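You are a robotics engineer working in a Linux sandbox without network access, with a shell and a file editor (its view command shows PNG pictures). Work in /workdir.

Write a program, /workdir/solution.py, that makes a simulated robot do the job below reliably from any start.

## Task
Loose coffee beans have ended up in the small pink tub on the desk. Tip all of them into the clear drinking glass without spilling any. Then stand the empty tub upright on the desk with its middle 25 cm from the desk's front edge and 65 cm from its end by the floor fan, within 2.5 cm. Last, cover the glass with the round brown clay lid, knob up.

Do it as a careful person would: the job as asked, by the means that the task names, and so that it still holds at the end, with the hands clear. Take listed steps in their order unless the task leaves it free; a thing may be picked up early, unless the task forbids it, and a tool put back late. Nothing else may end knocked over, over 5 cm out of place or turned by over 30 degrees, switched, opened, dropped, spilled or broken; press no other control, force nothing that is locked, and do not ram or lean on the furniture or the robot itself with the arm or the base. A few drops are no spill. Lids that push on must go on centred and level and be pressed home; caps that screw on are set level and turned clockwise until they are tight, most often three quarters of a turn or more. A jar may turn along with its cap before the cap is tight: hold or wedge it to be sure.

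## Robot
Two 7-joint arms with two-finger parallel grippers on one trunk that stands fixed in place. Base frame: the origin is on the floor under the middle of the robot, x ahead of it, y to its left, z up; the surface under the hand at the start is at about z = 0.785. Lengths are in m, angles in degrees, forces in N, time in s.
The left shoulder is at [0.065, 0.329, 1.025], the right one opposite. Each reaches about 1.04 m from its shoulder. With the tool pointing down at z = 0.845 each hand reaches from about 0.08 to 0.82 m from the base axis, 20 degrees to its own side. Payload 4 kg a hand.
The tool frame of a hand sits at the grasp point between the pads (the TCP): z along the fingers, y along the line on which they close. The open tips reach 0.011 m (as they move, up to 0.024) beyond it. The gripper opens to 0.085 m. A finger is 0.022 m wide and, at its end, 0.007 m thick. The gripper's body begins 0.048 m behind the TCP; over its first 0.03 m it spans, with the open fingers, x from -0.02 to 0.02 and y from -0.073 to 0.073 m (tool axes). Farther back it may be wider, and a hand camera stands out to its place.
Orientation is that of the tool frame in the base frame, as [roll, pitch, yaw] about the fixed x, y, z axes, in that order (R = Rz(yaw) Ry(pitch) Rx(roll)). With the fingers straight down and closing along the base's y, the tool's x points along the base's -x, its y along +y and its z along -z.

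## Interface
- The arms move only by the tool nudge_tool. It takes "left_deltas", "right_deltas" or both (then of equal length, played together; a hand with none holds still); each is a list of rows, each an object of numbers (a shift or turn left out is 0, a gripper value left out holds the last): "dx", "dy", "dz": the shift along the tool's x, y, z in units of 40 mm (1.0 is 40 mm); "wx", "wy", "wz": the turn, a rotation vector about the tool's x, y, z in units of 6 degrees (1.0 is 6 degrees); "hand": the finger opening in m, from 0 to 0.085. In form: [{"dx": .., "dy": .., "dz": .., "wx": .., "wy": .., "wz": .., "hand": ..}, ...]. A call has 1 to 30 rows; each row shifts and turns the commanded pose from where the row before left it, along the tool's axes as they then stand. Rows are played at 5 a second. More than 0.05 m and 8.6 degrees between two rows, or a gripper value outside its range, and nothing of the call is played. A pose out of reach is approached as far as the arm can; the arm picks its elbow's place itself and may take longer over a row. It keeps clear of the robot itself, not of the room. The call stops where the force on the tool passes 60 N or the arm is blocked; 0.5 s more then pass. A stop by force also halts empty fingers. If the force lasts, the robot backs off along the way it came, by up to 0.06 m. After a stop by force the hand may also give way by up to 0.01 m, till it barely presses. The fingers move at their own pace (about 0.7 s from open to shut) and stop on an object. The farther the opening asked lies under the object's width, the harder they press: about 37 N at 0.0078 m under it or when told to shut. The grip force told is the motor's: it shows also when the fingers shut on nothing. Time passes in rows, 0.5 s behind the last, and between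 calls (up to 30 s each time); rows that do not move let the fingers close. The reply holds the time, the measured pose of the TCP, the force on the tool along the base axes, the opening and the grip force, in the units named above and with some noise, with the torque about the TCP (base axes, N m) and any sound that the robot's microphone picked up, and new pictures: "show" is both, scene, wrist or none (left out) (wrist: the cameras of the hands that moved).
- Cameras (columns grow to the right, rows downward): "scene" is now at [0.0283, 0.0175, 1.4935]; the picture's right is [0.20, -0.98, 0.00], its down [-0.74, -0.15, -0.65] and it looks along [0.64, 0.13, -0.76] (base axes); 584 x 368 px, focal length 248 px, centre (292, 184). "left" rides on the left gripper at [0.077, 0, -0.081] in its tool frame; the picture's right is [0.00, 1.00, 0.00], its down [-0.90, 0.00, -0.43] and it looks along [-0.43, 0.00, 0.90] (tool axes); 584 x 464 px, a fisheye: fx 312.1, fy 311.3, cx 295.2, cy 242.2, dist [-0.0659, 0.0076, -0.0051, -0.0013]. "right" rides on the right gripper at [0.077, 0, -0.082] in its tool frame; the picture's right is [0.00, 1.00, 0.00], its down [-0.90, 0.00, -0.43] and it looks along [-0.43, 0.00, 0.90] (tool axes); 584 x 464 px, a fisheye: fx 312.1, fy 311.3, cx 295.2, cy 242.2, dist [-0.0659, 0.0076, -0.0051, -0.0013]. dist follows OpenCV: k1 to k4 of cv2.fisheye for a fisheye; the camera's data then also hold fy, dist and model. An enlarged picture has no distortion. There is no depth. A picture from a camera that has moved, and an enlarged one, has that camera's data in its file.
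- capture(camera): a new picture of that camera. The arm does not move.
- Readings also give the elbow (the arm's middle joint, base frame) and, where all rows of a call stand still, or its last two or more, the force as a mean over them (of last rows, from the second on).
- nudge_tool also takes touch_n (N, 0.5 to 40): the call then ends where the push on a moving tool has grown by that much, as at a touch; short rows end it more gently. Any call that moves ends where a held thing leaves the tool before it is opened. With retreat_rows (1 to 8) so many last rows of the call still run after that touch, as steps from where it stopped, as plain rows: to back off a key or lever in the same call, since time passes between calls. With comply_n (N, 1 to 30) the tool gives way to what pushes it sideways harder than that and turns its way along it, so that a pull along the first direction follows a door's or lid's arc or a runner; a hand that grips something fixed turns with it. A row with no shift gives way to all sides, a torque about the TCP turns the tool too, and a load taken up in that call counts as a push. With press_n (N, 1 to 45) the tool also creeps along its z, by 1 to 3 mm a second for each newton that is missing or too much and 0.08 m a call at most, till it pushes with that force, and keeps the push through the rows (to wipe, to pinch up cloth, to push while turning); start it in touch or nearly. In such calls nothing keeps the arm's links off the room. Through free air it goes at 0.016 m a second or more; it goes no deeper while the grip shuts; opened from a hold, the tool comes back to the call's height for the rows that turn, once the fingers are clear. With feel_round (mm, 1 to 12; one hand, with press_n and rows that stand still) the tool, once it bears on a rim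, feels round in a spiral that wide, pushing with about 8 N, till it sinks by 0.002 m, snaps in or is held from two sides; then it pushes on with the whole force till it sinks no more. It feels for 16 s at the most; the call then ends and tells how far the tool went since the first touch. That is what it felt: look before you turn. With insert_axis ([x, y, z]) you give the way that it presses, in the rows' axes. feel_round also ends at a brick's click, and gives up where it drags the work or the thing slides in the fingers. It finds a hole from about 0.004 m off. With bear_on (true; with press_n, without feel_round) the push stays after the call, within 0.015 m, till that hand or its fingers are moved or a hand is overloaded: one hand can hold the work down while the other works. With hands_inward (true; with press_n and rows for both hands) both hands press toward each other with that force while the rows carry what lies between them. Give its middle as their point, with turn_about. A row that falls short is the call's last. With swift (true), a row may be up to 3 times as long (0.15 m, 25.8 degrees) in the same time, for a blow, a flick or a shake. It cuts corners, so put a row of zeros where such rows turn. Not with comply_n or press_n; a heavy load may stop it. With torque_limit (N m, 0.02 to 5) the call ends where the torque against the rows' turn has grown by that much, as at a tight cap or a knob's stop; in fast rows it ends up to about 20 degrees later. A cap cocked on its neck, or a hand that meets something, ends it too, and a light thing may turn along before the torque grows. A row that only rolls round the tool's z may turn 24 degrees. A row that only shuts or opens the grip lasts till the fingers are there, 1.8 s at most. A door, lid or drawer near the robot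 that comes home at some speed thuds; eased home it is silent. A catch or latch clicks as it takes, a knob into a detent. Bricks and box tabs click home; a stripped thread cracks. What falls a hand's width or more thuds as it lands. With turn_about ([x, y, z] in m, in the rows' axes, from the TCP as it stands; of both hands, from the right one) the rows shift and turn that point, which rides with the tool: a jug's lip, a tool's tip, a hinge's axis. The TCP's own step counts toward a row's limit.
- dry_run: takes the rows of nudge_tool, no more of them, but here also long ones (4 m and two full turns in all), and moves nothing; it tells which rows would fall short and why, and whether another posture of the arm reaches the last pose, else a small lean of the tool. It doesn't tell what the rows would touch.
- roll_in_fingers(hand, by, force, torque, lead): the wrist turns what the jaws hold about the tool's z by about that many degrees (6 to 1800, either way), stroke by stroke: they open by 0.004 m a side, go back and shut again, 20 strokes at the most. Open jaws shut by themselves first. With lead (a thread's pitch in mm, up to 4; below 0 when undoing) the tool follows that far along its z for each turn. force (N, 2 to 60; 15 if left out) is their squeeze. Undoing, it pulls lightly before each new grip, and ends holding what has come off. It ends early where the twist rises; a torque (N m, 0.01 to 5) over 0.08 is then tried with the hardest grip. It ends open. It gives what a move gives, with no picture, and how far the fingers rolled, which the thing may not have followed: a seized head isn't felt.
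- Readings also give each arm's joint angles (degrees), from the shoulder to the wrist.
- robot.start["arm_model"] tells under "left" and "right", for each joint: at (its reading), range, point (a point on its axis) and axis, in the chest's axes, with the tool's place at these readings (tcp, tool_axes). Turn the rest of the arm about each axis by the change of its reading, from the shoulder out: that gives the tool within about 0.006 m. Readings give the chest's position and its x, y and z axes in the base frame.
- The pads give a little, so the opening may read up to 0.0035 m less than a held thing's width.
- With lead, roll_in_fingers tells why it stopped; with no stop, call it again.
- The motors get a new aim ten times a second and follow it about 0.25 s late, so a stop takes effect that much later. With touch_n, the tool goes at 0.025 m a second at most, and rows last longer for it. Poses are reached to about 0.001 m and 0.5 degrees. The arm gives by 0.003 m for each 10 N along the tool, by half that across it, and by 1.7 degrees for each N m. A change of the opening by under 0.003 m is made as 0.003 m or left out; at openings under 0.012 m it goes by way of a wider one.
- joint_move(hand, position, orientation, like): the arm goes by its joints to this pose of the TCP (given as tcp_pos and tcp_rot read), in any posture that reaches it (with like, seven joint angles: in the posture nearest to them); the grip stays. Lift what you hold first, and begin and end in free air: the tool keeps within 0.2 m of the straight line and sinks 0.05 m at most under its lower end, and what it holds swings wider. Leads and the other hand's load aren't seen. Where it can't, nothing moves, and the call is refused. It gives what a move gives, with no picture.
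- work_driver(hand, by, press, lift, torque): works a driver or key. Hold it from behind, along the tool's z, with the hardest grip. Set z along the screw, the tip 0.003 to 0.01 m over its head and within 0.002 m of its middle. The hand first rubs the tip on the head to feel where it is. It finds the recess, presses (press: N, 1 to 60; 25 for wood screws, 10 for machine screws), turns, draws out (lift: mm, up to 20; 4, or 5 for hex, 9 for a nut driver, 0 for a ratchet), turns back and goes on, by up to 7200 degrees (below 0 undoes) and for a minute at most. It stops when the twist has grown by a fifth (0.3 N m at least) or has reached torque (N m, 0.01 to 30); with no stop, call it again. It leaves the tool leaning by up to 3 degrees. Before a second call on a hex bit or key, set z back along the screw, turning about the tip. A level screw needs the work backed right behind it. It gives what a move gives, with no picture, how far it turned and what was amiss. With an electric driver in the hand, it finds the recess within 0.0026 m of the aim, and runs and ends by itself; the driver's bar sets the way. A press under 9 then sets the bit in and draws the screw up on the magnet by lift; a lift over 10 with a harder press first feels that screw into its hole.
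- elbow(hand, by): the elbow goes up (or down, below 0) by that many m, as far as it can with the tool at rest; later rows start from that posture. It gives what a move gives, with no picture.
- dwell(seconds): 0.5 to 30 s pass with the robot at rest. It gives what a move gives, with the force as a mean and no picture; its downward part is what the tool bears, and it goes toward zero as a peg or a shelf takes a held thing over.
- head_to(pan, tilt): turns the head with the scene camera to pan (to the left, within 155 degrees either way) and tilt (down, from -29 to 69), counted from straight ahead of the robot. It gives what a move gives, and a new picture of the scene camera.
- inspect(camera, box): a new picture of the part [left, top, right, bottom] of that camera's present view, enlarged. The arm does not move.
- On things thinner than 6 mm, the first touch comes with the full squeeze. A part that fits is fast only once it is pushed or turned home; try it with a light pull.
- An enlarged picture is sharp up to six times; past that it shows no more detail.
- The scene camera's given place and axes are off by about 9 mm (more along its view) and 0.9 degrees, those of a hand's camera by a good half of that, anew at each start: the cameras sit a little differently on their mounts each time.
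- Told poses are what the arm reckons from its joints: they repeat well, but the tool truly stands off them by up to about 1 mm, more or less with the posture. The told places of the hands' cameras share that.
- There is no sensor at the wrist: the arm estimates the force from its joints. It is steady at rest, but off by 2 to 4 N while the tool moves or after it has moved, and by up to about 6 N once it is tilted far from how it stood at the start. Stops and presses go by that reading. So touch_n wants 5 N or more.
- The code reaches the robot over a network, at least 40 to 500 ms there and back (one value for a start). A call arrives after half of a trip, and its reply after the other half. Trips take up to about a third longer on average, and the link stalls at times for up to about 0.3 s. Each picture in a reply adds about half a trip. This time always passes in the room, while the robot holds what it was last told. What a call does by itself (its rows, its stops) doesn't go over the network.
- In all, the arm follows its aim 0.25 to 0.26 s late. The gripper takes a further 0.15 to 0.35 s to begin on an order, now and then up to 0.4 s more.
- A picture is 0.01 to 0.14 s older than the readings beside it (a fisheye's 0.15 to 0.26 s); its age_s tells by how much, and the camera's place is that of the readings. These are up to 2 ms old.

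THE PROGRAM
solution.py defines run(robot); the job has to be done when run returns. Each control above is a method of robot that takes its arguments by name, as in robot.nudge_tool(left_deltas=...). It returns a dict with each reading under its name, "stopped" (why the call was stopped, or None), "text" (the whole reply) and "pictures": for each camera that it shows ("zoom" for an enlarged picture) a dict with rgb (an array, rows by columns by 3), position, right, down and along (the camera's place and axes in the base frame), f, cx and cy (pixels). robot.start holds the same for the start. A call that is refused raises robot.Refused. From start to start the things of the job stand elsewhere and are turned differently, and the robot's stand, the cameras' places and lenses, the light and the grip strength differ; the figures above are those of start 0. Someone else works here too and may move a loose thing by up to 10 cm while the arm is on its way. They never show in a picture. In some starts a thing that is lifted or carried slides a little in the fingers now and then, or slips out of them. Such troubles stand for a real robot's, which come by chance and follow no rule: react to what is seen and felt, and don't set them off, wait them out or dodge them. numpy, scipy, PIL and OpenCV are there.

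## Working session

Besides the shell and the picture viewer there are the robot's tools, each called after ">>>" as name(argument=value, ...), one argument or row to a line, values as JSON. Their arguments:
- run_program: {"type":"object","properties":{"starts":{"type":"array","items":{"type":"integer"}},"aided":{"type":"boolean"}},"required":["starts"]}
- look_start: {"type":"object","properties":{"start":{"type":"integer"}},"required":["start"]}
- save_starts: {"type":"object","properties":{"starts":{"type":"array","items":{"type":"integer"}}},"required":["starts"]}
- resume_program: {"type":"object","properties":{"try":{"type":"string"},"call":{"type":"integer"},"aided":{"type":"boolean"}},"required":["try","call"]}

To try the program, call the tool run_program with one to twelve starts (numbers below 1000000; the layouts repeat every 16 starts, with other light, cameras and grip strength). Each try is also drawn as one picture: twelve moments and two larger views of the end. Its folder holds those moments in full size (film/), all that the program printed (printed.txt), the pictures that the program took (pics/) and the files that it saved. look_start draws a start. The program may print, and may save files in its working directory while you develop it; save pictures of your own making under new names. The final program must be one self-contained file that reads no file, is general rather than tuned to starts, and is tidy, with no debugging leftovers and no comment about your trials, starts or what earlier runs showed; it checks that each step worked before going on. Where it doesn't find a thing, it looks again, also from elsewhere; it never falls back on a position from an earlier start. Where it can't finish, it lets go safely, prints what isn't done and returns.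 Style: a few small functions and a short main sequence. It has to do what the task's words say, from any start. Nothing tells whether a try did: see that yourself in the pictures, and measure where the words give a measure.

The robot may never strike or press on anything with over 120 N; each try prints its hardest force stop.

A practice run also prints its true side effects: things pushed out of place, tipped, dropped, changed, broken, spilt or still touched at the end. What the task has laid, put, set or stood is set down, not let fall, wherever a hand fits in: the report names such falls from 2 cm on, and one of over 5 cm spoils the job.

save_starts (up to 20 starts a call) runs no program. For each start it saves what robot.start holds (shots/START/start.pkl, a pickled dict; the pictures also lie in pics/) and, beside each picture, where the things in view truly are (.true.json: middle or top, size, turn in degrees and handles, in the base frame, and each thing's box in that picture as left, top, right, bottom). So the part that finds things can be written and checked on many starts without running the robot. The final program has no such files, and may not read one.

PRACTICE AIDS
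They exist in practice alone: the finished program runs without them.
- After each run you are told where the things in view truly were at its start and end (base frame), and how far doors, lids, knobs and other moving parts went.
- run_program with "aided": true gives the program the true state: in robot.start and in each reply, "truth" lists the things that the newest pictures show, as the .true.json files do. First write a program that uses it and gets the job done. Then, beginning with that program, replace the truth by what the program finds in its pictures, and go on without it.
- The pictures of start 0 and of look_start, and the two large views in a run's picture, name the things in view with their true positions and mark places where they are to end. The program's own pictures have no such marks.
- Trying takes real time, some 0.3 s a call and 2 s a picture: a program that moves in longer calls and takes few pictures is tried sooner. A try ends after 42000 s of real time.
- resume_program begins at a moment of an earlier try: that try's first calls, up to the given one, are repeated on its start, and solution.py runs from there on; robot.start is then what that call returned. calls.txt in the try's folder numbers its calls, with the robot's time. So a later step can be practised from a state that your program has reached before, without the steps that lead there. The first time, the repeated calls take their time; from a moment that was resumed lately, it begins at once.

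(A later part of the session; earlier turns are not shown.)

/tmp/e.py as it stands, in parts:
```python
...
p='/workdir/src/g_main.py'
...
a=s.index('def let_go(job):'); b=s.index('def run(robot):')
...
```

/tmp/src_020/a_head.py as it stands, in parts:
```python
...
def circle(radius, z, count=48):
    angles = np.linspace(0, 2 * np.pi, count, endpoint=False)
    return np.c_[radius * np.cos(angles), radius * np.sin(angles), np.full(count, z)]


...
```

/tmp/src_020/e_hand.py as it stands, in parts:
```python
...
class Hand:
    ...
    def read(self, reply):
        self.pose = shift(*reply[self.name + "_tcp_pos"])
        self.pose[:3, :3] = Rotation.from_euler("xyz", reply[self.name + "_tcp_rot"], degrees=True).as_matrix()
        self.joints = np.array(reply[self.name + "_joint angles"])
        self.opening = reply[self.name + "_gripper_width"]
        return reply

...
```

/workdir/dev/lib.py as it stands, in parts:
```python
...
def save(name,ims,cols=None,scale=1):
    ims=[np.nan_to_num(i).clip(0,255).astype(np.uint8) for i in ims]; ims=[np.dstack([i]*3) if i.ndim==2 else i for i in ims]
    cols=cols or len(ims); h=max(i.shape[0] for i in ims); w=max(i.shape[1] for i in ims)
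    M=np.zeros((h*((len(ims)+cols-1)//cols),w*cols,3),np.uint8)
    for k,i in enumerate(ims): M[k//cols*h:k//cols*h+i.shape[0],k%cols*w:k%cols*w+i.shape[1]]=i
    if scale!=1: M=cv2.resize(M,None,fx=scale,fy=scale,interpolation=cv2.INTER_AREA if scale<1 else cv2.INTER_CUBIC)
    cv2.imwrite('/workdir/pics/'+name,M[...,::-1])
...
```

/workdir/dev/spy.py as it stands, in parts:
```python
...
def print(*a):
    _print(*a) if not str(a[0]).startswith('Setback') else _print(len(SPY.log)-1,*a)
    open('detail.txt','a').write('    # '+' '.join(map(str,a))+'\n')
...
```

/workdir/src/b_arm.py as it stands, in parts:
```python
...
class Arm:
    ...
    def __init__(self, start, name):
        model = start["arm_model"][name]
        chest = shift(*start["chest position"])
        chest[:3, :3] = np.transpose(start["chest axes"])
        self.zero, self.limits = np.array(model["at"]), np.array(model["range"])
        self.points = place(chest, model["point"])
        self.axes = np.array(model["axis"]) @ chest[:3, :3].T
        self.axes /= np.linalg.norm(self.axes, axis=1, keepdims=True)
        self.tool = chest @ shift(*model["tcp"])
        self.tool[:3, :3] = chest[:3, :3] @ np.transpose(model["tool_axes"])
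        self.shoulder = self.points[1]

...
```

View /workdir/runs/021_start100/film.png

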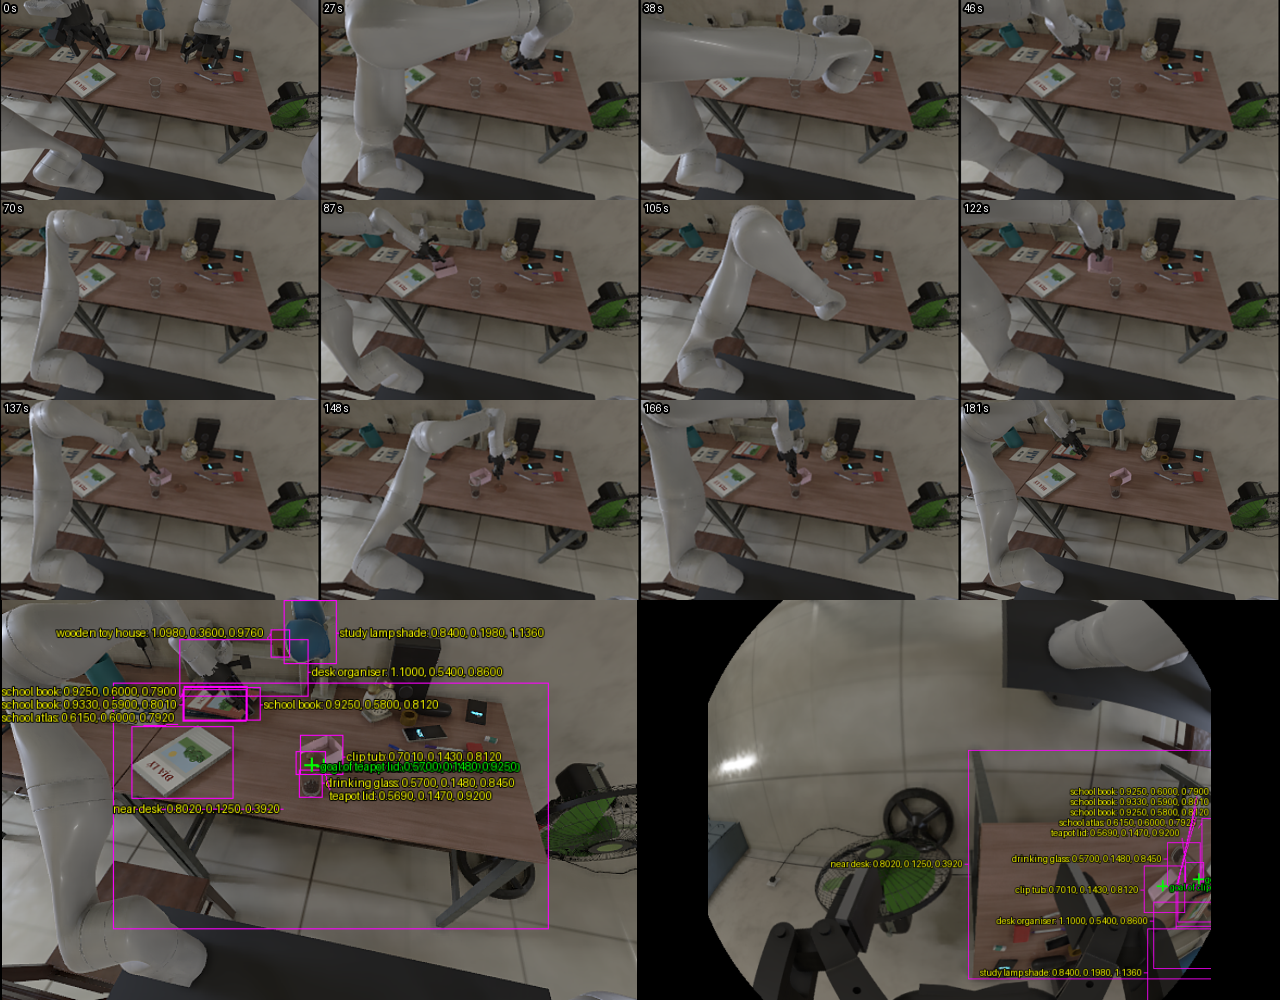

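```bash
cd /workdir; ls runs/021_start100/pics | grep png | tr '\n' ' '; cat runs/021_start100/pics/087_left.json; echo
cat > dev/verify.py <<'EOF'
import sys, glob, json, re, numpy as np, cv2
from PIL import Image, ImageDraw
# usage: verify.py table out.png ; table rows: run-dir tubx tuby glassx glassy lidx lidy deskx desky deskyaw
def cam(p):
    j=json.load(open(p.replace('.png','.json'))); return j
def virt(p,target,half,size=200):
    j=cam(p); pos=np.array(j['position']); R=np.c_[j['right'],j['down'],j['along']]
    z=np.array(target)-pos; d=np.linalg.norm(z); z/=d
    x=np.cross(z,[0,0,1.]); x/=np.linalg.norm(x); y=np.cross(z,x)
    u=np.linspace(-half,half,size)/d
    rays=(z+u[None,:,None]*x+u[:,None,None]*y)@R
    off=np.hypot(rays[...,0],rays[...,1]); a=np.arctan2(off,rays[...,2]); r=a*np.polyval([*j['dist'][::-1],1],a**2)
    px=(rays[...,:2]*(r/off)[...,None]*[j['f'],j.get('fy',j['f'])]+[j['cx']-.5,j['cy']-.5]).astype(np.float32)
    im=cv2.remap(np.array(Image.open(p).convert('RGB')),px,None,cv2.INTER_CUBIC)
    return np.clip(im*(200/max(np.percentile(im,98),1)),0,255).astype(np.uint8),d,np.degrees(a[size//2,size//2]),z
rows=[l.split() for l in open(sys.argv[1]) if l.strip()]
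tiles=[]
for d,*v in rows:
    tx,ty,gx,gy,lx,ly,dx,dy,yaw=map(float,v); c,s=np.cos(np.radians(yaw)),np.sin(np.radians(yaw))
    e=np.array([tx-dx,ty-dy])@np.array([[c,-s],[s,c]])-[-0.1025,0.015]
    print(d,'tub off spot mm',(e*1000).round(0),round(np.linalg.norm(e)*1000,1),'lid off glass mm',round(1000*np.hypot(lx-gx,ly-gy),1))
    pics=sorted(p for p in glob.glob(f'runs/{d}/pics/*.png') if 'scene' not in p)
    n=len(pics); late=pics[n*5//10:]
    def pick(cands,t,half,cost):
        o=[(virt(p,t,half),p) for p in cands]
        return min(o,key=lambda q:cost(*q[0][1:]))[0][0]
    tub=pick(late,[tx,ty,.80],.085,lambda dist,ang,z:dist+(ang>35)*5+abs(z[2]+1)*.6)
    gl=pick(pics[-5:],[gx,gy,.85],.085,lambda dist,ang,z:dist+(ang>45)*5-abs(z[2]+1)*.6)
    t=Image.fromarray(np.hstack([tub,gl])); ImageDraw.Draw(t).text((3,3),d,fill=(255,255,0)); tiles.append(np.array(t))
while len(tiles)%3: tiles.append(np.zeros_like(tiles[0]))
Image.fromarray(np.vstack([np.hstack(tiles[i:i+3]) for i in range(0,len(tiles),3)])).save(sys.argv[2])
EOF
cat > /tmp/t021.txt <<'EOF'
021_start100 .701 .143 .57 .148 .569 .147 .802 .125 0
021_start101 .432 .566 .193 .661 .195 .661 .515 .62 45
021_start102 .698 .141 .517 .31 .517 .311 .802 .125 0
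021_start103 .701 .141 .508 .157 .509 .157 .802 .125 0
021_start104 .701 .141 .505 .352 .506 .354 .802 .125 0
021_start105 .701 .187 .51 .409 .51 .409 .802 .175 0
021_start106 .699 .189 .599 .408 .599 .408 .802 .175 0
021_start107 .698 .146 .588 .348 .588 .349 .802 .125 0
021_start108 .749 .193 .705 .409 .704 .409 .852 .175 0
021_start109 .701 .195 .502 .284 .503 .283 .802 .175 0
021_start110 .753 .147 .73 .326 .731 .326 .852 .125 0
021_start111 .698 .192 .5 .319 .5 .319 .802 .175 0
EOF
python3 dev/verify.py /tmp/t021.txt pics/verify_021.png
```

```text
000_left.png 000_right.png 000_scene.png 006_left.png 008_left.png 011_left.png 015_left.png 017_left.png 020_left.png 023_left.png 025_left.png 028_left.png 031_left.png 034_left.png 036_left.png 039_left.png 041_left.png 044_left.png 046_left.png 049_left.png 054_left.png 058_left.png 062_left.png 065_left.png 067_left.png 069_left.png 073_left.png 075_left.png 078_left.png 081_left.png 085_left.png 087_left.png {"position": [0.7233, 0.3469, 1.0745], "right": [-0.9287, -0.3708, 0.0019], "down": [-0.3699, 0.9261, -0.0734], "along": [0.0255, -0.0689, -0.9973], "f": 312.1, "cx": 295.2, "cy": 242.2, "fy": 311.3, "dist": [-0.0659, 0.0076, -0.0051, -0.0013], "model": "fisheye", "age_s": 0.176}
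021_start100 tub off spot mm [1. 3.] 3.4 lid off glass mm 1.4
021_start101 tub off spot mm [6. 6.] 7.9 lid off glass mm 2.0
021_start102 tub off spot mm [-2.  1.] 1.8 lid off glass mm 1.0
021_start103 tub off spot mm [1. 1.] 1.8 lid off glass mm 1.0
021_start104 tub off spot mm [1. 1.] 1.8 lid off glass mm 2.2
021_start105 tub off spot mm [ 1. -3.] 3.4 lid off glass mm 0.0
021_start106 tub off spot mm [-1. -1.] 1.1 lid off glass mm 0.0
021_start107 tub off spot mm [-2.  6.] 6.2 lid off glass mm 1.0
021_start108 tub off spot mm [-0.  3.] 3.0 lid off glass mm 1.0
021_start109 tub off spot mm [1. 5.] 5.2 lid off glass mm 1.4
021_start110 tub off spot mm [4. 7.] 7.8 lid off glass mm 1.0
021_start111 tub off spot mm [-2.  2.] 2.5 lid off glass mm 0.0
```

View /workdir/pics/verify_021.png

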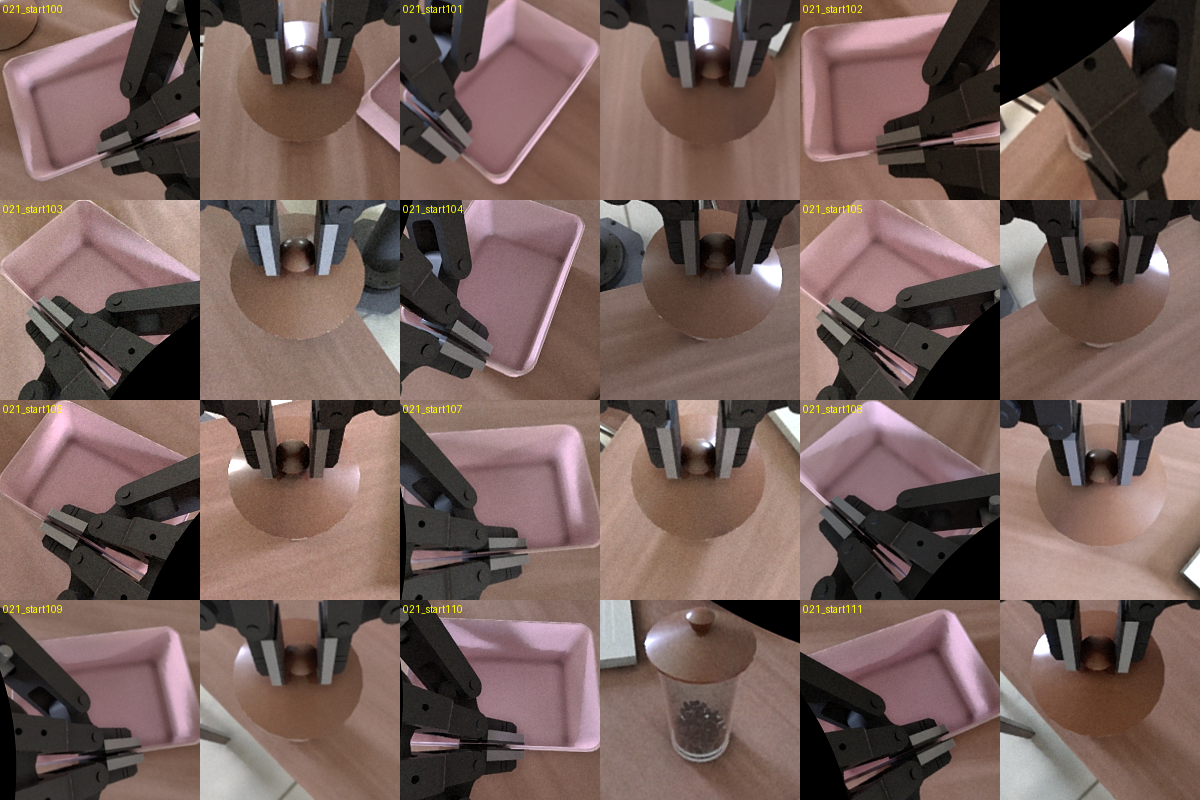

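```bash
cd /workdir; python3 - <<'EOF'
s=open('dev/verify.py').read()
a=s.index("    n=len(pics)"); b=s.index("while len(tiles)")
s=s[:a]+'''    n=len(pics); late=pics[n*5//10:]
    def best(cands,t,half,score):
        o=[virt(p,t,half) for p in cands]
        return max((q for q in o if q[2]<52),key=score)[0]
    def pinkarea(q):
        im=q[0].astype(float)+3; dark=(im.max(2)<75)[25:175,25:175].mean()
        return (np.log(im[...,2]/im[...,1])>0.02).mean()*(im.max(2)>75).mean()-2*dark+.6*-q[3][2]-q[1]*.5
    tub=best(late[3:],[tx,ty,.81],.085,pinkarea)
    def clear(q):
        im=q[0].astype(float); m=(im.max(2)<80); m[85:175,70:130]=False
        return -m.mean()*4-q[1]*.7-3*max(0,-q[3][2]-.86)
    gl=best(late[3:],[gx,gy,.85],.095,clear)
    t=Image.fromarray(np.hstack([tub,gl])); ImageDraw.Draw(t).text((3,3),d,fill=(255,255,0)); tiles.append(np.array(t))
'''+s[b:]
open('dev/verify.py','w').write(s)
EOF
python3 dev/verify.py /tmp/t021.txt pics/verify_021b.png >/dev/null
python3 - <<'EOF'
from PIL import Image, ImageDraw
import glob, numpy as np
T=[]
for d in sorted(glob.glob('/workdir/runs/021_*')):
    im=Image.open(sorted(glob.glob(d+'/film/*.png'))[-1]).convert('RGB'); print(im.size,end=' ')
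    im=im.resize((480,int(480*im.size[1]/im.size[0]))); ImageDraw.Draw(im).text((3,3),d[-12:],fill=(255,255,0)); T.append(np.array(im))
Image.fromarray(np.vstack([np.hstack(T[i:i+3]) for i in range(0,12,3)])).save('/workdir/pics/ends_021.png')
EOF
```

```text
(640, 400) (640, 400) (640, 400) (640, 400) (640, 400) (640, 400) (640, 400) (640, 400) (640, 400) (640, 400) (640, 400) (640, 400) 
```

View /workdir/pics/verify_021b.png

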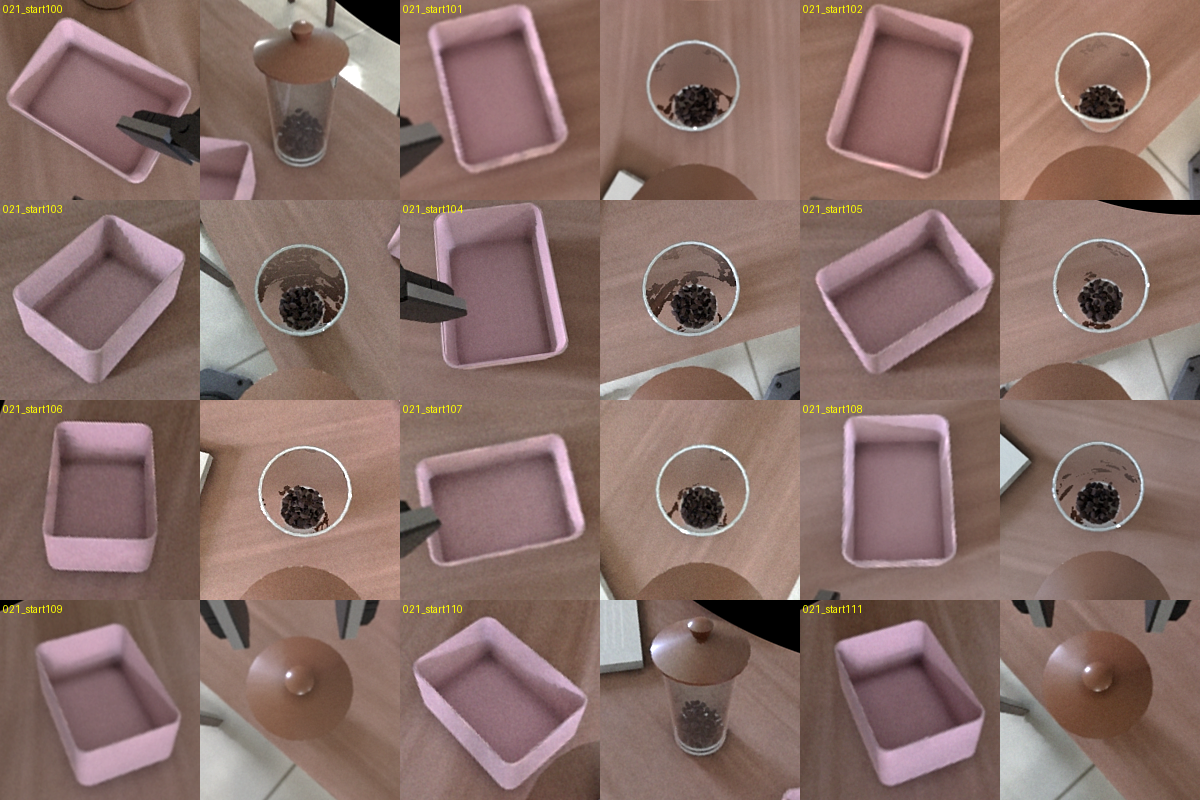

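View /workdir/pics/ends_021.png

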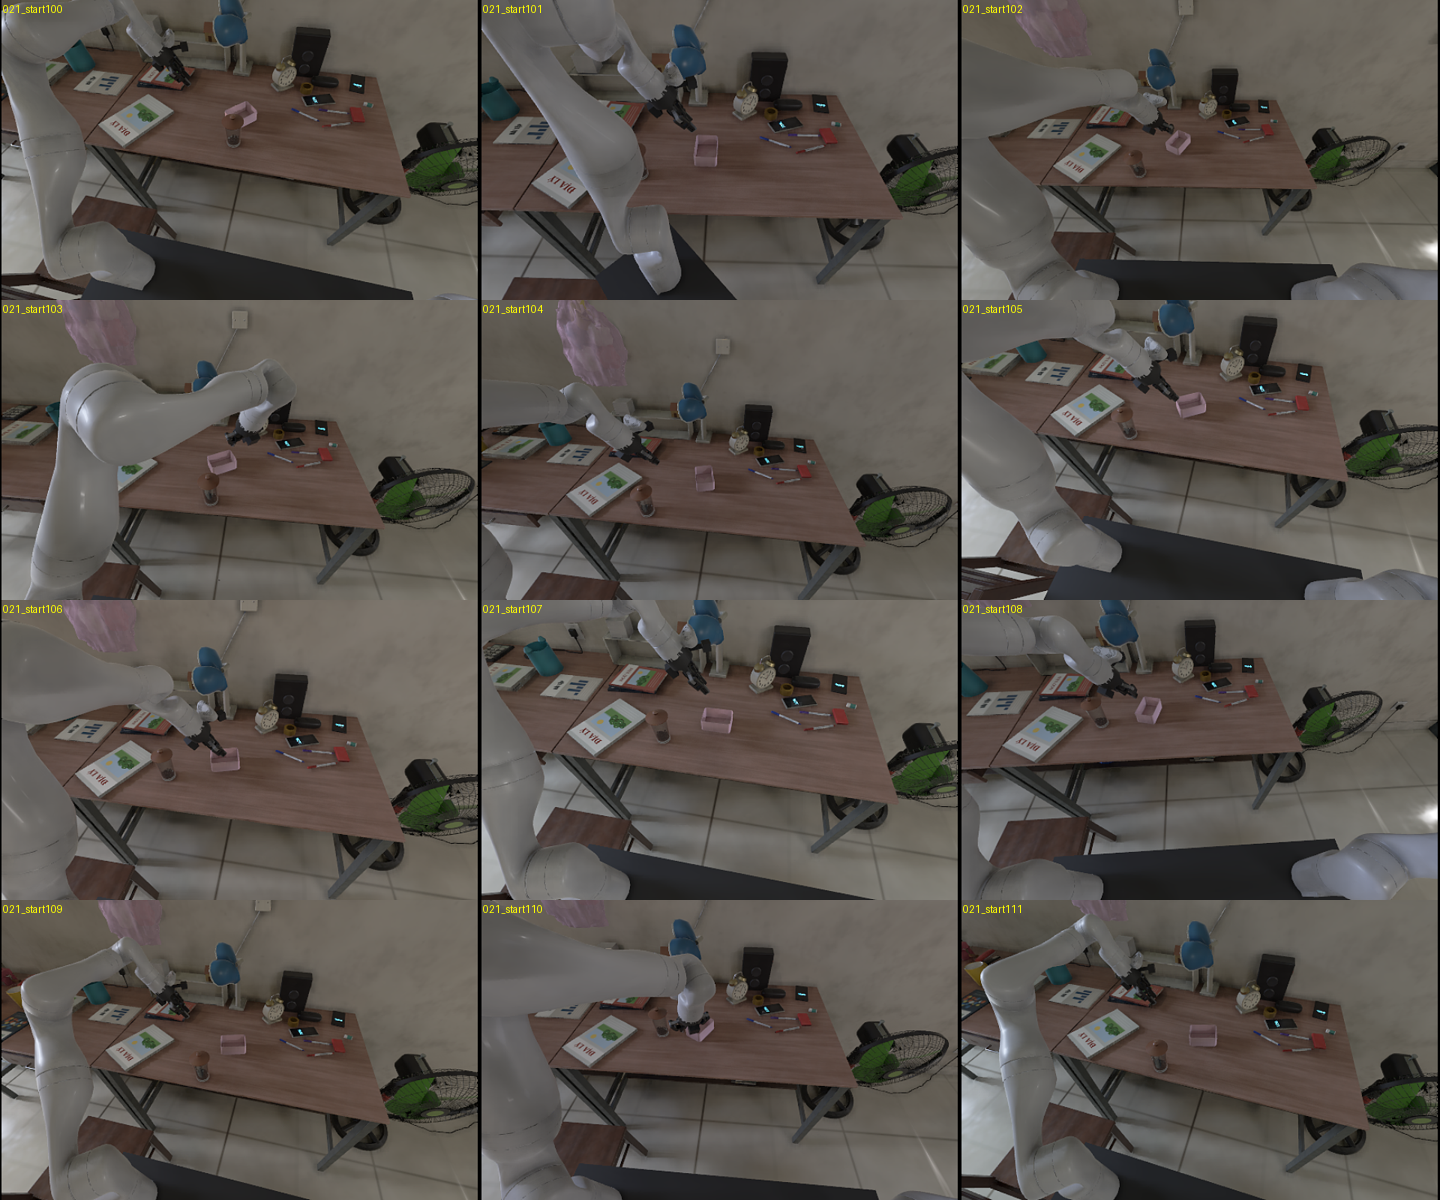

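>>> run_program(
  starts=[112,113,114,115,129,116,117,118,119,120,121,122],
  aided=false,
)

```text
start 112: the program ran to its end; ended at 177 s after 68 calls; force stops 0; side effects: none; picture: runs/022_start112/film.png
truly, at the start (base frame, m): clip tub middle [0.857, 0.339, 0.812], turned 0.0 degrees; drinking glass middle [0.681, 0.377, 0.845], turned -8.0 degrees; near desk middle [0.802, 0.175, 0.392], turned 0.0 degrees; teapot lid middle [0.548, 0.182, 0.8], turned -110.0 degrees
truly, at the end (base frame, m): clip tub middle [0.7, 0.191, 0.812], turned 15.0 degrees; drinking glass middle [0.681, 0.377, 0.845], turned -8.0 degrees; near desk middle [0.802, 0.175, 0.392], turned 0.0 degrees; teapot lid middle [0.682, 0.378, 0.92], turned -110.0 degrees; study lamp shade middle [0.84, 0.248, 1.136], turned to -70.0 degrees (shut -70.0, open 10.0); ballpoint pen middle [0.785, -0.09, 0.79], turned 65.0 degrees; alarm clock middle [0.98, 0.03, 0.869], turned -50.0 degrees
truly, parts that move: study lamp shade turns from -70 (shut) to 10 (open) degrees: -70 at the start, -70 to -70 on the way, -70 at the end; clock winding key turns from 0 (shut) to 360 (open) degrees: -0 at the start, -0 to -0 on the way, -0 at the end; study lamp switch slides from 0 (shut) to 14 (open) mm: 0 at the start, 0 to 0 on the way, 0 at the end
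Done.

start 113: the program ran to its end; ended at 192 s after 68 calls; force stops 0; side effects: none; picture: runs/022_start113/film.png
truly, at the start (base frame, m): clip tub middle [0.605, -0.501, 0.812], turned -45.0 degrees; drinking glass middle [0.519, -0.291, 0.845], turned -177.0 degrees; near desk middle [0.621, -0.514, 0.392], turned -45.0 degrees; teapot lid middle [0.281, -0.549, 0.8], turned -2.0 degrees; study lamp shade middle [0.698, -0.489, 1.136], turned to -70.0 degrees (shut -70.0, open 10.0); ballpoint pen middle [0.421, -0.689, 0.79], turned 20.0 degrees
truly, at the end (base frame, m): clip tub middle [0.562, -0.431, 0.812], turned -105.0 degrees; drinking glass middle [0.519, -0.291, 0.845], turned -177.0 degrees; near desk middle [0.621, -0.514, 0.392], turned -45.0 degrees; teapot lid middle [0.519, -0.291, 0.92], turned 134.0 degrees; study lamp shade middle [0.698, -0.489, 1.136], turned to -70.0 degrees (shut -70.0, open 10.0); ballpoint pen middle [0.421, -0.689, 0.79], turned 20.0 degrees; alarm clock middle [0.644, -0.742, 0.869], turned -95.0 degrees; clock winding key middle [0.687, -0.746, 0.853], turned to -0.0 degrees (shut 0.0, open 360.0)
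truly, parts that move: study lamp shade turns from -70 (shut) to 10 (open) degrees: -70 at the start, -70 to -70 on the way, -70 at the end; clock winding key turns from 0 (shut) to 360 (open) degrees: -0 at the start, -0 to -0 on the way, -0 at the end
Done.

start 114: the program ran to its end; ended at 206 s after 68 calls; force stops 0; side effects: none; picture: runs/022_start114/film.png
truly, at the start (base frame, m): clip tub middle [0.957, 0.196, 0.812], turned 0.0 degrees; drinking glass middle [0.659, 0.35, 0.845], turned -116.0 degrees; near desk middle [0.802, 0.125, 0.392], turned 0.0 degrees; teapot lid middle [0.524, -0.15, 0.8], turned -29.0 degrees
truly, at the end (base frame, m): clip tub middle [0.7, 0.144, 0.812], turned -15.0 degrees; drinking glass middle [0.659, 0.35, 0.845], turned -116.0 degrees; near desk middle [0.802, 0.125, 0.392], turned 0.0 degrees; teapot lid middle [0.659, 0.349, 0.92], turned 46.0 degrees; study lamp shade middle [0.84, 0.198, 1.136], turned to -70.0 degrees (shut -70.0, open 10.0); ballpoint pen middle [0.785, -0.14, 0.79], turned 65.0 degrees; alarm clock middle [0.98, -0.02, 0.869], turned -50.0 degrees; clock winding key middle [1.014, 0.008, 0.853], turned to -0.0 degrees (shut 0.0, open 360.0); ballpoint pen middle [0.75, -0.28, 0.79], turned 110.0 degrees
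truly, parts that move: study lamp shade turns from -70 (shut) to 10 (open) degrees: -70 at the start, -70 to -70 on the way, -70 at the end; clock winding key turns from 0 (shut) to 360 (open) degrees: -0 at the start, -0 to -0 on the way, -0 at the end
Done.

start 115: the program ran to its end; ended at 197 s after 69 calls; force stops 0; side effects: none; picture: runs/022_start115/film.png
truly, at the start (base frame, m): clip tub middle [0.869, 0.342, 0.812], turned 0.0 degrees; drinking glass middle [0.672, 0.311, 0.845], turned 172.0 degrees; near desk middle [0.852, 0.125, 0.392], turned 0.0 degrees; teapot lid middle [0.589, -0.225, 0.8], turned -8.0 degrees
truly, at the end (base frame, m): clip tub middle [0.749, 0.145, 0.812], turned 61.0 degrees; drinking glass middle [0.672, 0.311, 0.845], turned 172.0 degrees; near desk middle [0.852, 0.125, 0.392], turned 0.0 degrees; teapot lid middle [0.67, 0.311, 0.92], turned 65.0 degrees; study lamp shade middle [0.89, 0.198, 1.136], turned to -70.0 degrees (shut -70.0, open 10.0); ballpoint pen middle [0.835, -0.14, 0.79], turned 65.0 degrees; alarm clock middle [1.03, -0.02, 0.869], turned -50.0 degrees; clock winding key middle [1.064, 0.008, 0.853], turned to -0.0 degrees (shut 0.0, open 360.0)
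truly, parts that move: study lamp shade turns from -70 (shut) to 10 (open) degrees: -70 at the start, -70 to -70 on the way, -70 at the end; study lamp switch slides from 0 (shut) to 14 (open) mm: 0 at the start, 0 to 0 on the way, 0 at the end; clock winding key turns from 0 (shut) to 360 (open) degrees: -0 at the start, -0 to -0 on the way, -0 at the end
Done.

start 129: the program ran to its end; ended at 180 s after 68 calls; force stops 0; side effects: none; picture: runs/022_start129/film.png
truly, at the start (base frame, m): clip tub middle [0.605, -0.501, 0.812], turned -45.0 degrees; drinking glass middle [0.519, -0.291, 0.845], turned -177.0 degrees; near desk middle [0.621, -0.514, 0.392], turned -45.0 degrees; teapot lid middle [0.281, -0.549, 0.8], turned -2.0 degrees; study lamp shade middle [0.698, -0.489, 1.136], turned to -70.0 degrees (shut -70.0, open 10.0)
truly, at the end (base frame, m): clip tub middle [0.573, -0.434, 0.812], turned -60.0 degrees; drinking glass middle [0.519, -0.291, 0.845], turned -177.0 degrees; near desk middle [0.621, -0.514, 0.392], turned -45.0 degrees; teapot lid middle [0.52, -0.29, 0.92], turned 73.0 degrees; study lamp shade middle [0.698, -0.489, 1.136], turned to -70.0 degrees (shut -70.0, open 10.0); school atlas middle [0.824, -0.046, 0.792], turned 17.0 degrees
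truly, parts that move: study lamp shade turns from -70 (shut) to 10 (open) degrees: -70 at the start, -70 to -70 on the way, -70 at the end; clock winding key turns from 0 (shut) to 360 (open) degrees: -0 at the start, -0 to -0 on the way, -0 at the end; study lamp switch slides from 0 (shut) to 14 (open) mm: 0 at the start, 0 to 0 on the way, 0 at the end
Done.

start 116: the program ran to its end; ended at 193 s after 74 calls; force stops 0; side effects: none; picture: runs/022_start116/film.png
truly, at the start (base frame, m): clip tub middle [0.934, 0.329, 0.812], turned 0.0 degrees; drinking glass middle [0.57, 0.148, 0.845], turned 55.0 degrees; near desk middle [0.802, 0.125, 0.392], turned 0.0 degrees; teapot lid middle [0.657, 0.003, 0.8], turned -16.0 degrees
truly, at the end (base frame, m): clip tub middle [0.702, 0.143, 0.812], turned -60.0 degrees; drinking glass middle [0.57, 0.148, 0.845], turned 55.0 degrees; near desk middle [0.802, 0.125, 0.392], turned 0.0 degrees; teapot lid middle [0.571, 0.148, 0.92], turned -61.0 degrees; study lamp shade middle [0.84, 0.198, 1.136], turned to -70.0 degrees (shut -70.0, open 10.0); school atlas middle [0.615, 0.6, 0.792], turned 62.0 degrees
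truly, parts that move: study lamp shade turns from -70 (shut) to 10 (open) degrees: -70 at the start, -70 to -70 on the way, -70 at the end; study lamp switch slides from 0 (shut) to 14 (open) mm: 0 at the start, 0 to 0 on the way, 0 at the end; clock winding key turns from 0 (shut) to 360 (open) degrees: -0 at the start, -0 to -0 on the way, -0 at the end
Setback: the lid is not where it was expected.
Done.

start 117: the program ran to its end; ended at 234 s after 93 calls; force stops 0; side effects: none; picture: runs/022_start117/film.png
truly, at the start (base frame, m): clip tub middle [0.388, 0.824, 0.812], turned 45.0 degrees; drinking glass middle [0.193, 0.661, 0.845], turned -163.0 degrees; near desk middle [0.515, 0.62, 0.392], turned 45.0 degrees; teapot lid middle [0.446, 0.293, 0.8], turned 118.0 degrees; study lamp shade middle [0.489, 0.698, 1.136], turned to -70.0 degrees (shut -70.0, open 10.0)
truly, at the end (base frame, m): clip tub middle [0.498, 0.445, 0.812], turned 16.0 degrees; drinking glass middle [0.193, 0.661, 0.845], turned -163.0 degrees; near desk middle [0.515, 0.62, 0.392], turned 45.0 degrees; teapot lid middle [0.446, 0.293, 0.8], turned 118.0 degrees; ballpoint pen middle [0.69, 0.421, 0.79], turned 110.0 degrees; study lamp shade middle [0.489, 0.698, 1.136], turned to -70.0 degrees (shut -70.0, open 10.0); alarm clock middle [0.743, 0.643, 0.869], turned -5.0 degrees; ballpoint pen middle [0.764, 0.297, 0.79], turned 155.0 degrees; mobile phone middle [0.813, 0.459, 0.789], turned 65.0 degrees; tape roll middle [0.817, 0.548, 0.8], turned -2.0 degrees; ballpoint pen middle [0.815, 0.362, 0.79], turned 135.0 degrees
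truly, parts that move: study lamp shade turns from -70 (shut) to 10 (open) degrees: -70 at the start, -70 to -70 on the way, -70 at the end; study lamp switch slides from 0 (shut) to 14 (open) mm: 0 at the start, 0 to 0 on the way, 0 at the end; clock winding key turns from 0 (shut) to 360 (open) degrees: -0 at the start, -0 to -0 on the way, -0 at the end
Setback: the hand did not arrive (it fell short).
Setback: the hand did not arrive (it fell short).
Setback: the hand did not arrive (it fell short).
Setback: the hand did not arrive (it fell short).
Setback: the hand did not arrive (it fell short).
Setback: the hand did not arrive (it fell short).
Setback: the hand did not arrive (it fell short).
Setback: the tub did not come down on its place.
Setback: the tub did not come down on its place.
Setback: the tub did not come down on its place.
Not done: stand the tub on its spot; cover the glass; see that the tub still stands on its spot.

start 118: the program ran to its end; ended at 190 s after 68 calls; force stops 0; side effects: none; picture: runs/022_start118/film.png
truly, at the start (base frame, m): clip tub middle [0.817, 0.099, 0.812], turned 0.0 degrees; drinking glass middle [0.517, 0.31, 0.845], turned -33.0 degrees; near desk middle [0.802, 0.125, 0.392], turned 0.0 degrees; teapot lid middle [0.534, -0.011, 0.8], turned -107.0 degrees
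truly, at the end (base frame, m): clip tub middle [0.7, 0.146, 0.812], turned -75.0 degrees; drinking glass middle [0.517, 0.31, 0.845], turned -33.0 degrees; near desk middle [0.802, 0.125, 0.392], turned 0.0 degrees; teapot lid middle [0.517, 0.311, 0.92], turned -47.0 degrees; study lamp shade middle [0.84, 0.198, 1.136], turned to -70.0 degrees (shut -70.0, open 10.0); ballpoint pen middle [0.785, -0.14, 0.79], turned 65.0 degrees
truly, parts that move: study lamp shade turns from -70 (shut) to 10 (open) degrees: -70 at the start, -70 to -70 on the way, -70 at the end; clock winding key turns from 0 (shut) to 360 (open) degrees: -0 at the start, -0 to -0 on the way, -0 at the end
Done.

start 119: the program ran to its end; ended at 223 s after 76 calls; force stops 0; side effects: none; picture: runs/022_start119/film.png
truly, at the start (base frame, m): clip tub middle [0.922, 0.14, 0.812], turned 0.0 degrees; drinking glass middle [0.508, 0.157, 0.845], turned 60.0 degrees; near desk middle [0.802, 0.125, 0.392], turned 0.0 degrees; teapot lid middle [0.498, 0.036, 0.8], turned -178.0 degrees
truly, at the end (base frame, m): clip tub middle [0.701, 0.142, 0.812], turned -60.0 degrees; drinking glass middle [0.508, 0.157, 0.845], turned 60.0 degrees; near desk middle [0.802, 0.125, 0.392], turned 0.0 degrees; teapot lid middle [0.509, 0.157, 0.92], turned -173.0 degrees; study lamp shade middle [0.84, 0.198, 1.136], turned to -70.0 degrees (shut -70.0, open 10.0); ballpoint pen middle [0.785, -0.14, 0.79], turned 65.0 degrees; ballpoint pen middle [0.75, -0.28, 0.79], turned 110.0 degrees
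truly, parts that move: study lamp shade turns from -70 (shut) to 10 (open) degrees: -70 at the start, -70 to -70 on the way, -70 at the end; clock winding key turns from 0 (shut) to 360 (open) degrees: -0 at the start, -0 to -0 on the way, -0 at the end
Setback: the lid is not where it was expected.
Done.

start 120: the program ran to its end; ended at 210 s after 68 calls; force stops 0; side effects: none; picture: runs/022_start120/film.png
truly, at the start (base frame, m): clip tub middle [0.798, 0.257, 0.812], turned 0.0 degrees; drinking glass middle [0.505, 0.352, 0.845], turned -57.0 degrees; near desk middle [0.802, 0.125, 0.392], turned 0.0 degrees; teapot lid middle [0.673, -0.008, 0.8], turned 180.0 degrees; study lamp shade middle [0.84, 0.198, 1.136], turned to -70.0 degrees (shut -70.0, open 10.0)
truly, at the end (base frame, m): clip tub middle [0.699, 0.145, 0.812], turned 0.0 degrees; drinking glass middle [0.505, 0.352, 0.845], turned -57.0 degrees; near desk middle [0.802, 0.125, 0.392], turned 0.0 degrees; teapot lid middle [0.505, 0.351, 0.92], turned -165.0 degrees; study lamp shade middle [0.84, 0.198, 1.136], turned to -70.0 degrees (shut -70.0, open 10.0); school atlas middle [0.615, 0.6, 0.792], turned 62.0 degrees; school book middle [0.925, 0.58, 0.812], turned -6.0 degrees; school book middle [0.933, 0.59, 0.801], turned -1.0 degrees; school book middle [0.925, 0.6, 0.79], turned 4.0 degrees; wooden toy house middle [1.098, 0.36, 0.976], turned 0.0 degrees; desk organiser middle [1.1, 0.54, 0.86], turned -90.0 degrees
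truly, parts that move: study lamp shade turns from -70 (shut) to 10 (open) degrees: -70 at the start, -70 to -70 on the way, -70 at the end; study lamp switch slides from 0 (shut) to 14 (open) mm: 0 at the start, 0 to 0 on the way, 0 at the end; clock winding key turns from 0 (shut) to 360 (open) degrees: -0 at the start, -0 to -0 on the way, -0 at the end
Done.

start 121: the program ran to its end; ended at 198 s after 68 calls; force stops 0; side effects: none; picture: runs/022_start121/film.png
truly, at the start (base frame, m): clip tub middle [0.837, 0.234, 0.812], turned 0.0 degrees; drinking glass middle [0.51, 0.409, 0.845], turned -97.0 degrees; near desk middle [0.802, 0.175, 0.392], turned 0.0 degrees; teapot lid middle [0.652, 0.002, 0.8], turned 77.0 degrees
truly, at the end (base frame, m): clip tub middle [0.703, 0.193, 0.812], turned -60.0 degrees; drinking glass middle [0.51, 0.409, 0.845], turned -97.0 degrees; near desk middle [0.802, 0.175, 0.392], turned 0.0 degrees; teapot lid middle [0.51, 0.409, 0.92], turned 107.0 degrees; study lamp shade middle [0.84, 0.248, 1.136], turned to -70.0 degrees (shut -70.0, open 10.0); school atlas middle [0.615, 0.65, 0.792], turned 62.0 degrees; school book middle [0.925, 0.63, 0.812], turned -6.0 degrees; school book middle [0.933, 0.64, 0.801], turned -1.0 degrees; school book middle [0.925, 0.65, 0.79], turned 4.0 degrees; wooden toy house middle [1.098, 0.41, 0.976], turned 0.0 degrees; desk organiser middle [1.1, 0.59, 0.86], turned -90.0 degrees
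truly, parts that move: study lamp shade turns from -70 (shut) to 10 (open) degrees: -70 at the start, -70 to -70 on the way, -70 at the end; clock winding key turns from 0 (shut) to 360 (open) degrees: -0 at the start, -0 to -0 on the way, -0 at the end
Done.

start 122: the program ran to its end; ended at 204 s after 75 calls; force stops 0; side effects: none; picture: runs/022_start122/film.png
truly, at the start (base frame, m): clip tub middle [0.909, 0.239, 0.812], turned 0.0 degrees; drinking glass middle [0.599, 0.408, 0.845], turned -77.0 degrees; near desk middle [0.802, 0.175, 0.392], turned 0.0 degrees; teapot lid middle [0.494, -0.146, 0.8], turned -167.0 degrees
truly, at the end (base frame, m): clip tub middle [0.699, 0.191, 0.812], turned -90.0 degrees; drinking glass middle [0.599, 0.408, 0.845], turned -77.0 degrees; near desk middle [0.802, 0.175, 0.392], turned 0.0 degrees; teapot lid middle [0.6, 0.409, 0.92], turned -120.0 degrees; study lamp shade middle [0.84, 0.248, 1.136], turned to -70.0 degrees (shut -70.0, open 10.0); ballpoint pen middle [0.785, -0.09, 0.79], turned 65.0 degrees; alarm clock middle [0.98, 0.03, 0.869], turned -50.0 degrees
truly, parts that move: study lamp shade turns from -70 (shut) to 10 (open) degrees: -70 at the start, -70 to -70 on the way, -70 at the end; clock winding key turns from 0 (shut) to 360 (open) degrees: -0 at the start, -0 to -0 on the way, -0 at the end; study lamp switch slides from 0 (shut) to 14 (open) mm: 0 at the start, 0 to 0 on the way, 0 at the end
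Setback: the lid is not where it was expected.
Done.
```

```bash
cd /workdir; cat > dev/lidtrace.py <<'EOF'
import sys, glob, json, numpy as np, cv2
from PIL import Image, ImageDraw
# usage: out.png  dir x y ... : top-down maps round the lid's starting place, from the later pictures
def top(p,x,y,half=.17,size=150):
    j=json.load(open(p.replace('.png','.json'))); pos=np.array(j['position']); R=np.c_[j['right'],j['down'],j['along']]
    u=np.linspace(half,-half,size); G=np.stack(np.broadcast_arrays(x+u[:,None],y+u[None,:],.79),-1)
    rays=(G-pos)@R; off=np.hypot(rays[...,0],rays[...,1]); a=np.arctan2(off,rays[...,2]); r=a*np.polyval([*j['dist'][::-1],1],a**2)
    px=(rays[...,:2]*(r/off)[...,None]*[j['f'],j.get('fy',j['f'])]+[j['cx']-.5,j['cy']-.5]).astype(np.float32); px[a>1.0]=-9
    im=cv2.remap(np.array(Image.open(p).convert('RGB')),px,None,cv2.INTER_LINEAR)
    im=np.clip(im*1.3,0,255).astype(np.uint8); cv2.circle(im,(size//2,size//2),int(.041/half*size/2),(0,255,0),1)
    return im,a[size//2,size//2]
rows=[]; A=sys.argv[2:]
for d,x,y in zip(A[::3],A[1::3],A[2::3]):
    P=sorted(p for p in glob.glob(f'runs/{d}/pics/*.png') if 'scene' not in p)[2:]
    o=[(p,*top(p,float(x),float(y))) for p in P]; o=[q for q in o if q[2]<.85]
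    late=[q for q in o if P.index(q[0])>=20]
    sel=[min((q for q in o if P.index(q[0])<6),key=lambda q:q[2])]+late[:8]
    T=[]
    for p,im,_ in sel:
        t=Image.fromarray(im); ImageDraw.Draw(t).text((2,2),d[-3:]+' '+p.split('/')[-1][:3],fill=(255,255,0)); T.append(np.array(t))
    rows.append(np.hstack(T+[np.zeros_like(T[0])]*(9-len(T))))
Image.fromarray(np.vstack(rows)).save(sys.argv[1])
EOF
python3 dev/lidtrace.py pics/lids_021.png 021_start103 .498 .036 021_start104 .673 -.008 021_start105 .652 .002; sed -n 44,80p runs/021_start105/calls.txt | tr '\n' ';'
```

```text
44 143.1 s nudge_tool;45 144.9 s nudge_tool;46 146.5 s nudge_tool;47 147.3 s nudge_tool;48 156.9 s nudge_tool;49 157.7 s nudge_tool;50 159.2 s nudge_tool;51 160.0 s nudge_tool;52 161.4 s nudge_tool;53 162.4 s nudge_tool;54 164.2 s nudge_tool;55 165.0 s nudge_tool;56 168.4 s nudge_tool;57 169.2 s nudge_tool;58 174.6 s nudge_tool;59 175.3 s nudge_tool;60 176.8 s nudge_tool;61 177.6 s nudge_tool;62 180.5 s nudge_tool;63 181.3 s nudge_tool;64 183.0 s nudge_tool;65 184.4 s nudge_tool;66 185.2 s nudge_tool;67 192.4 s nudge_tool;68 193.8 s nudge_tool;69 194.5 s nudge_tool;70 196.0 s nudge_tool;71 196.8 s nudge_tool;72 197.9 s nudge_tool;73 201.3 s nudge_tool;74 202.1 s nudge_tool;75 203.7 s nudge_tool;76 205.3 s nudge_tool;77 206.0 s nudge_tool;78 208.9 s nudge_tool;79 209.7 s nudge_tool;
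```

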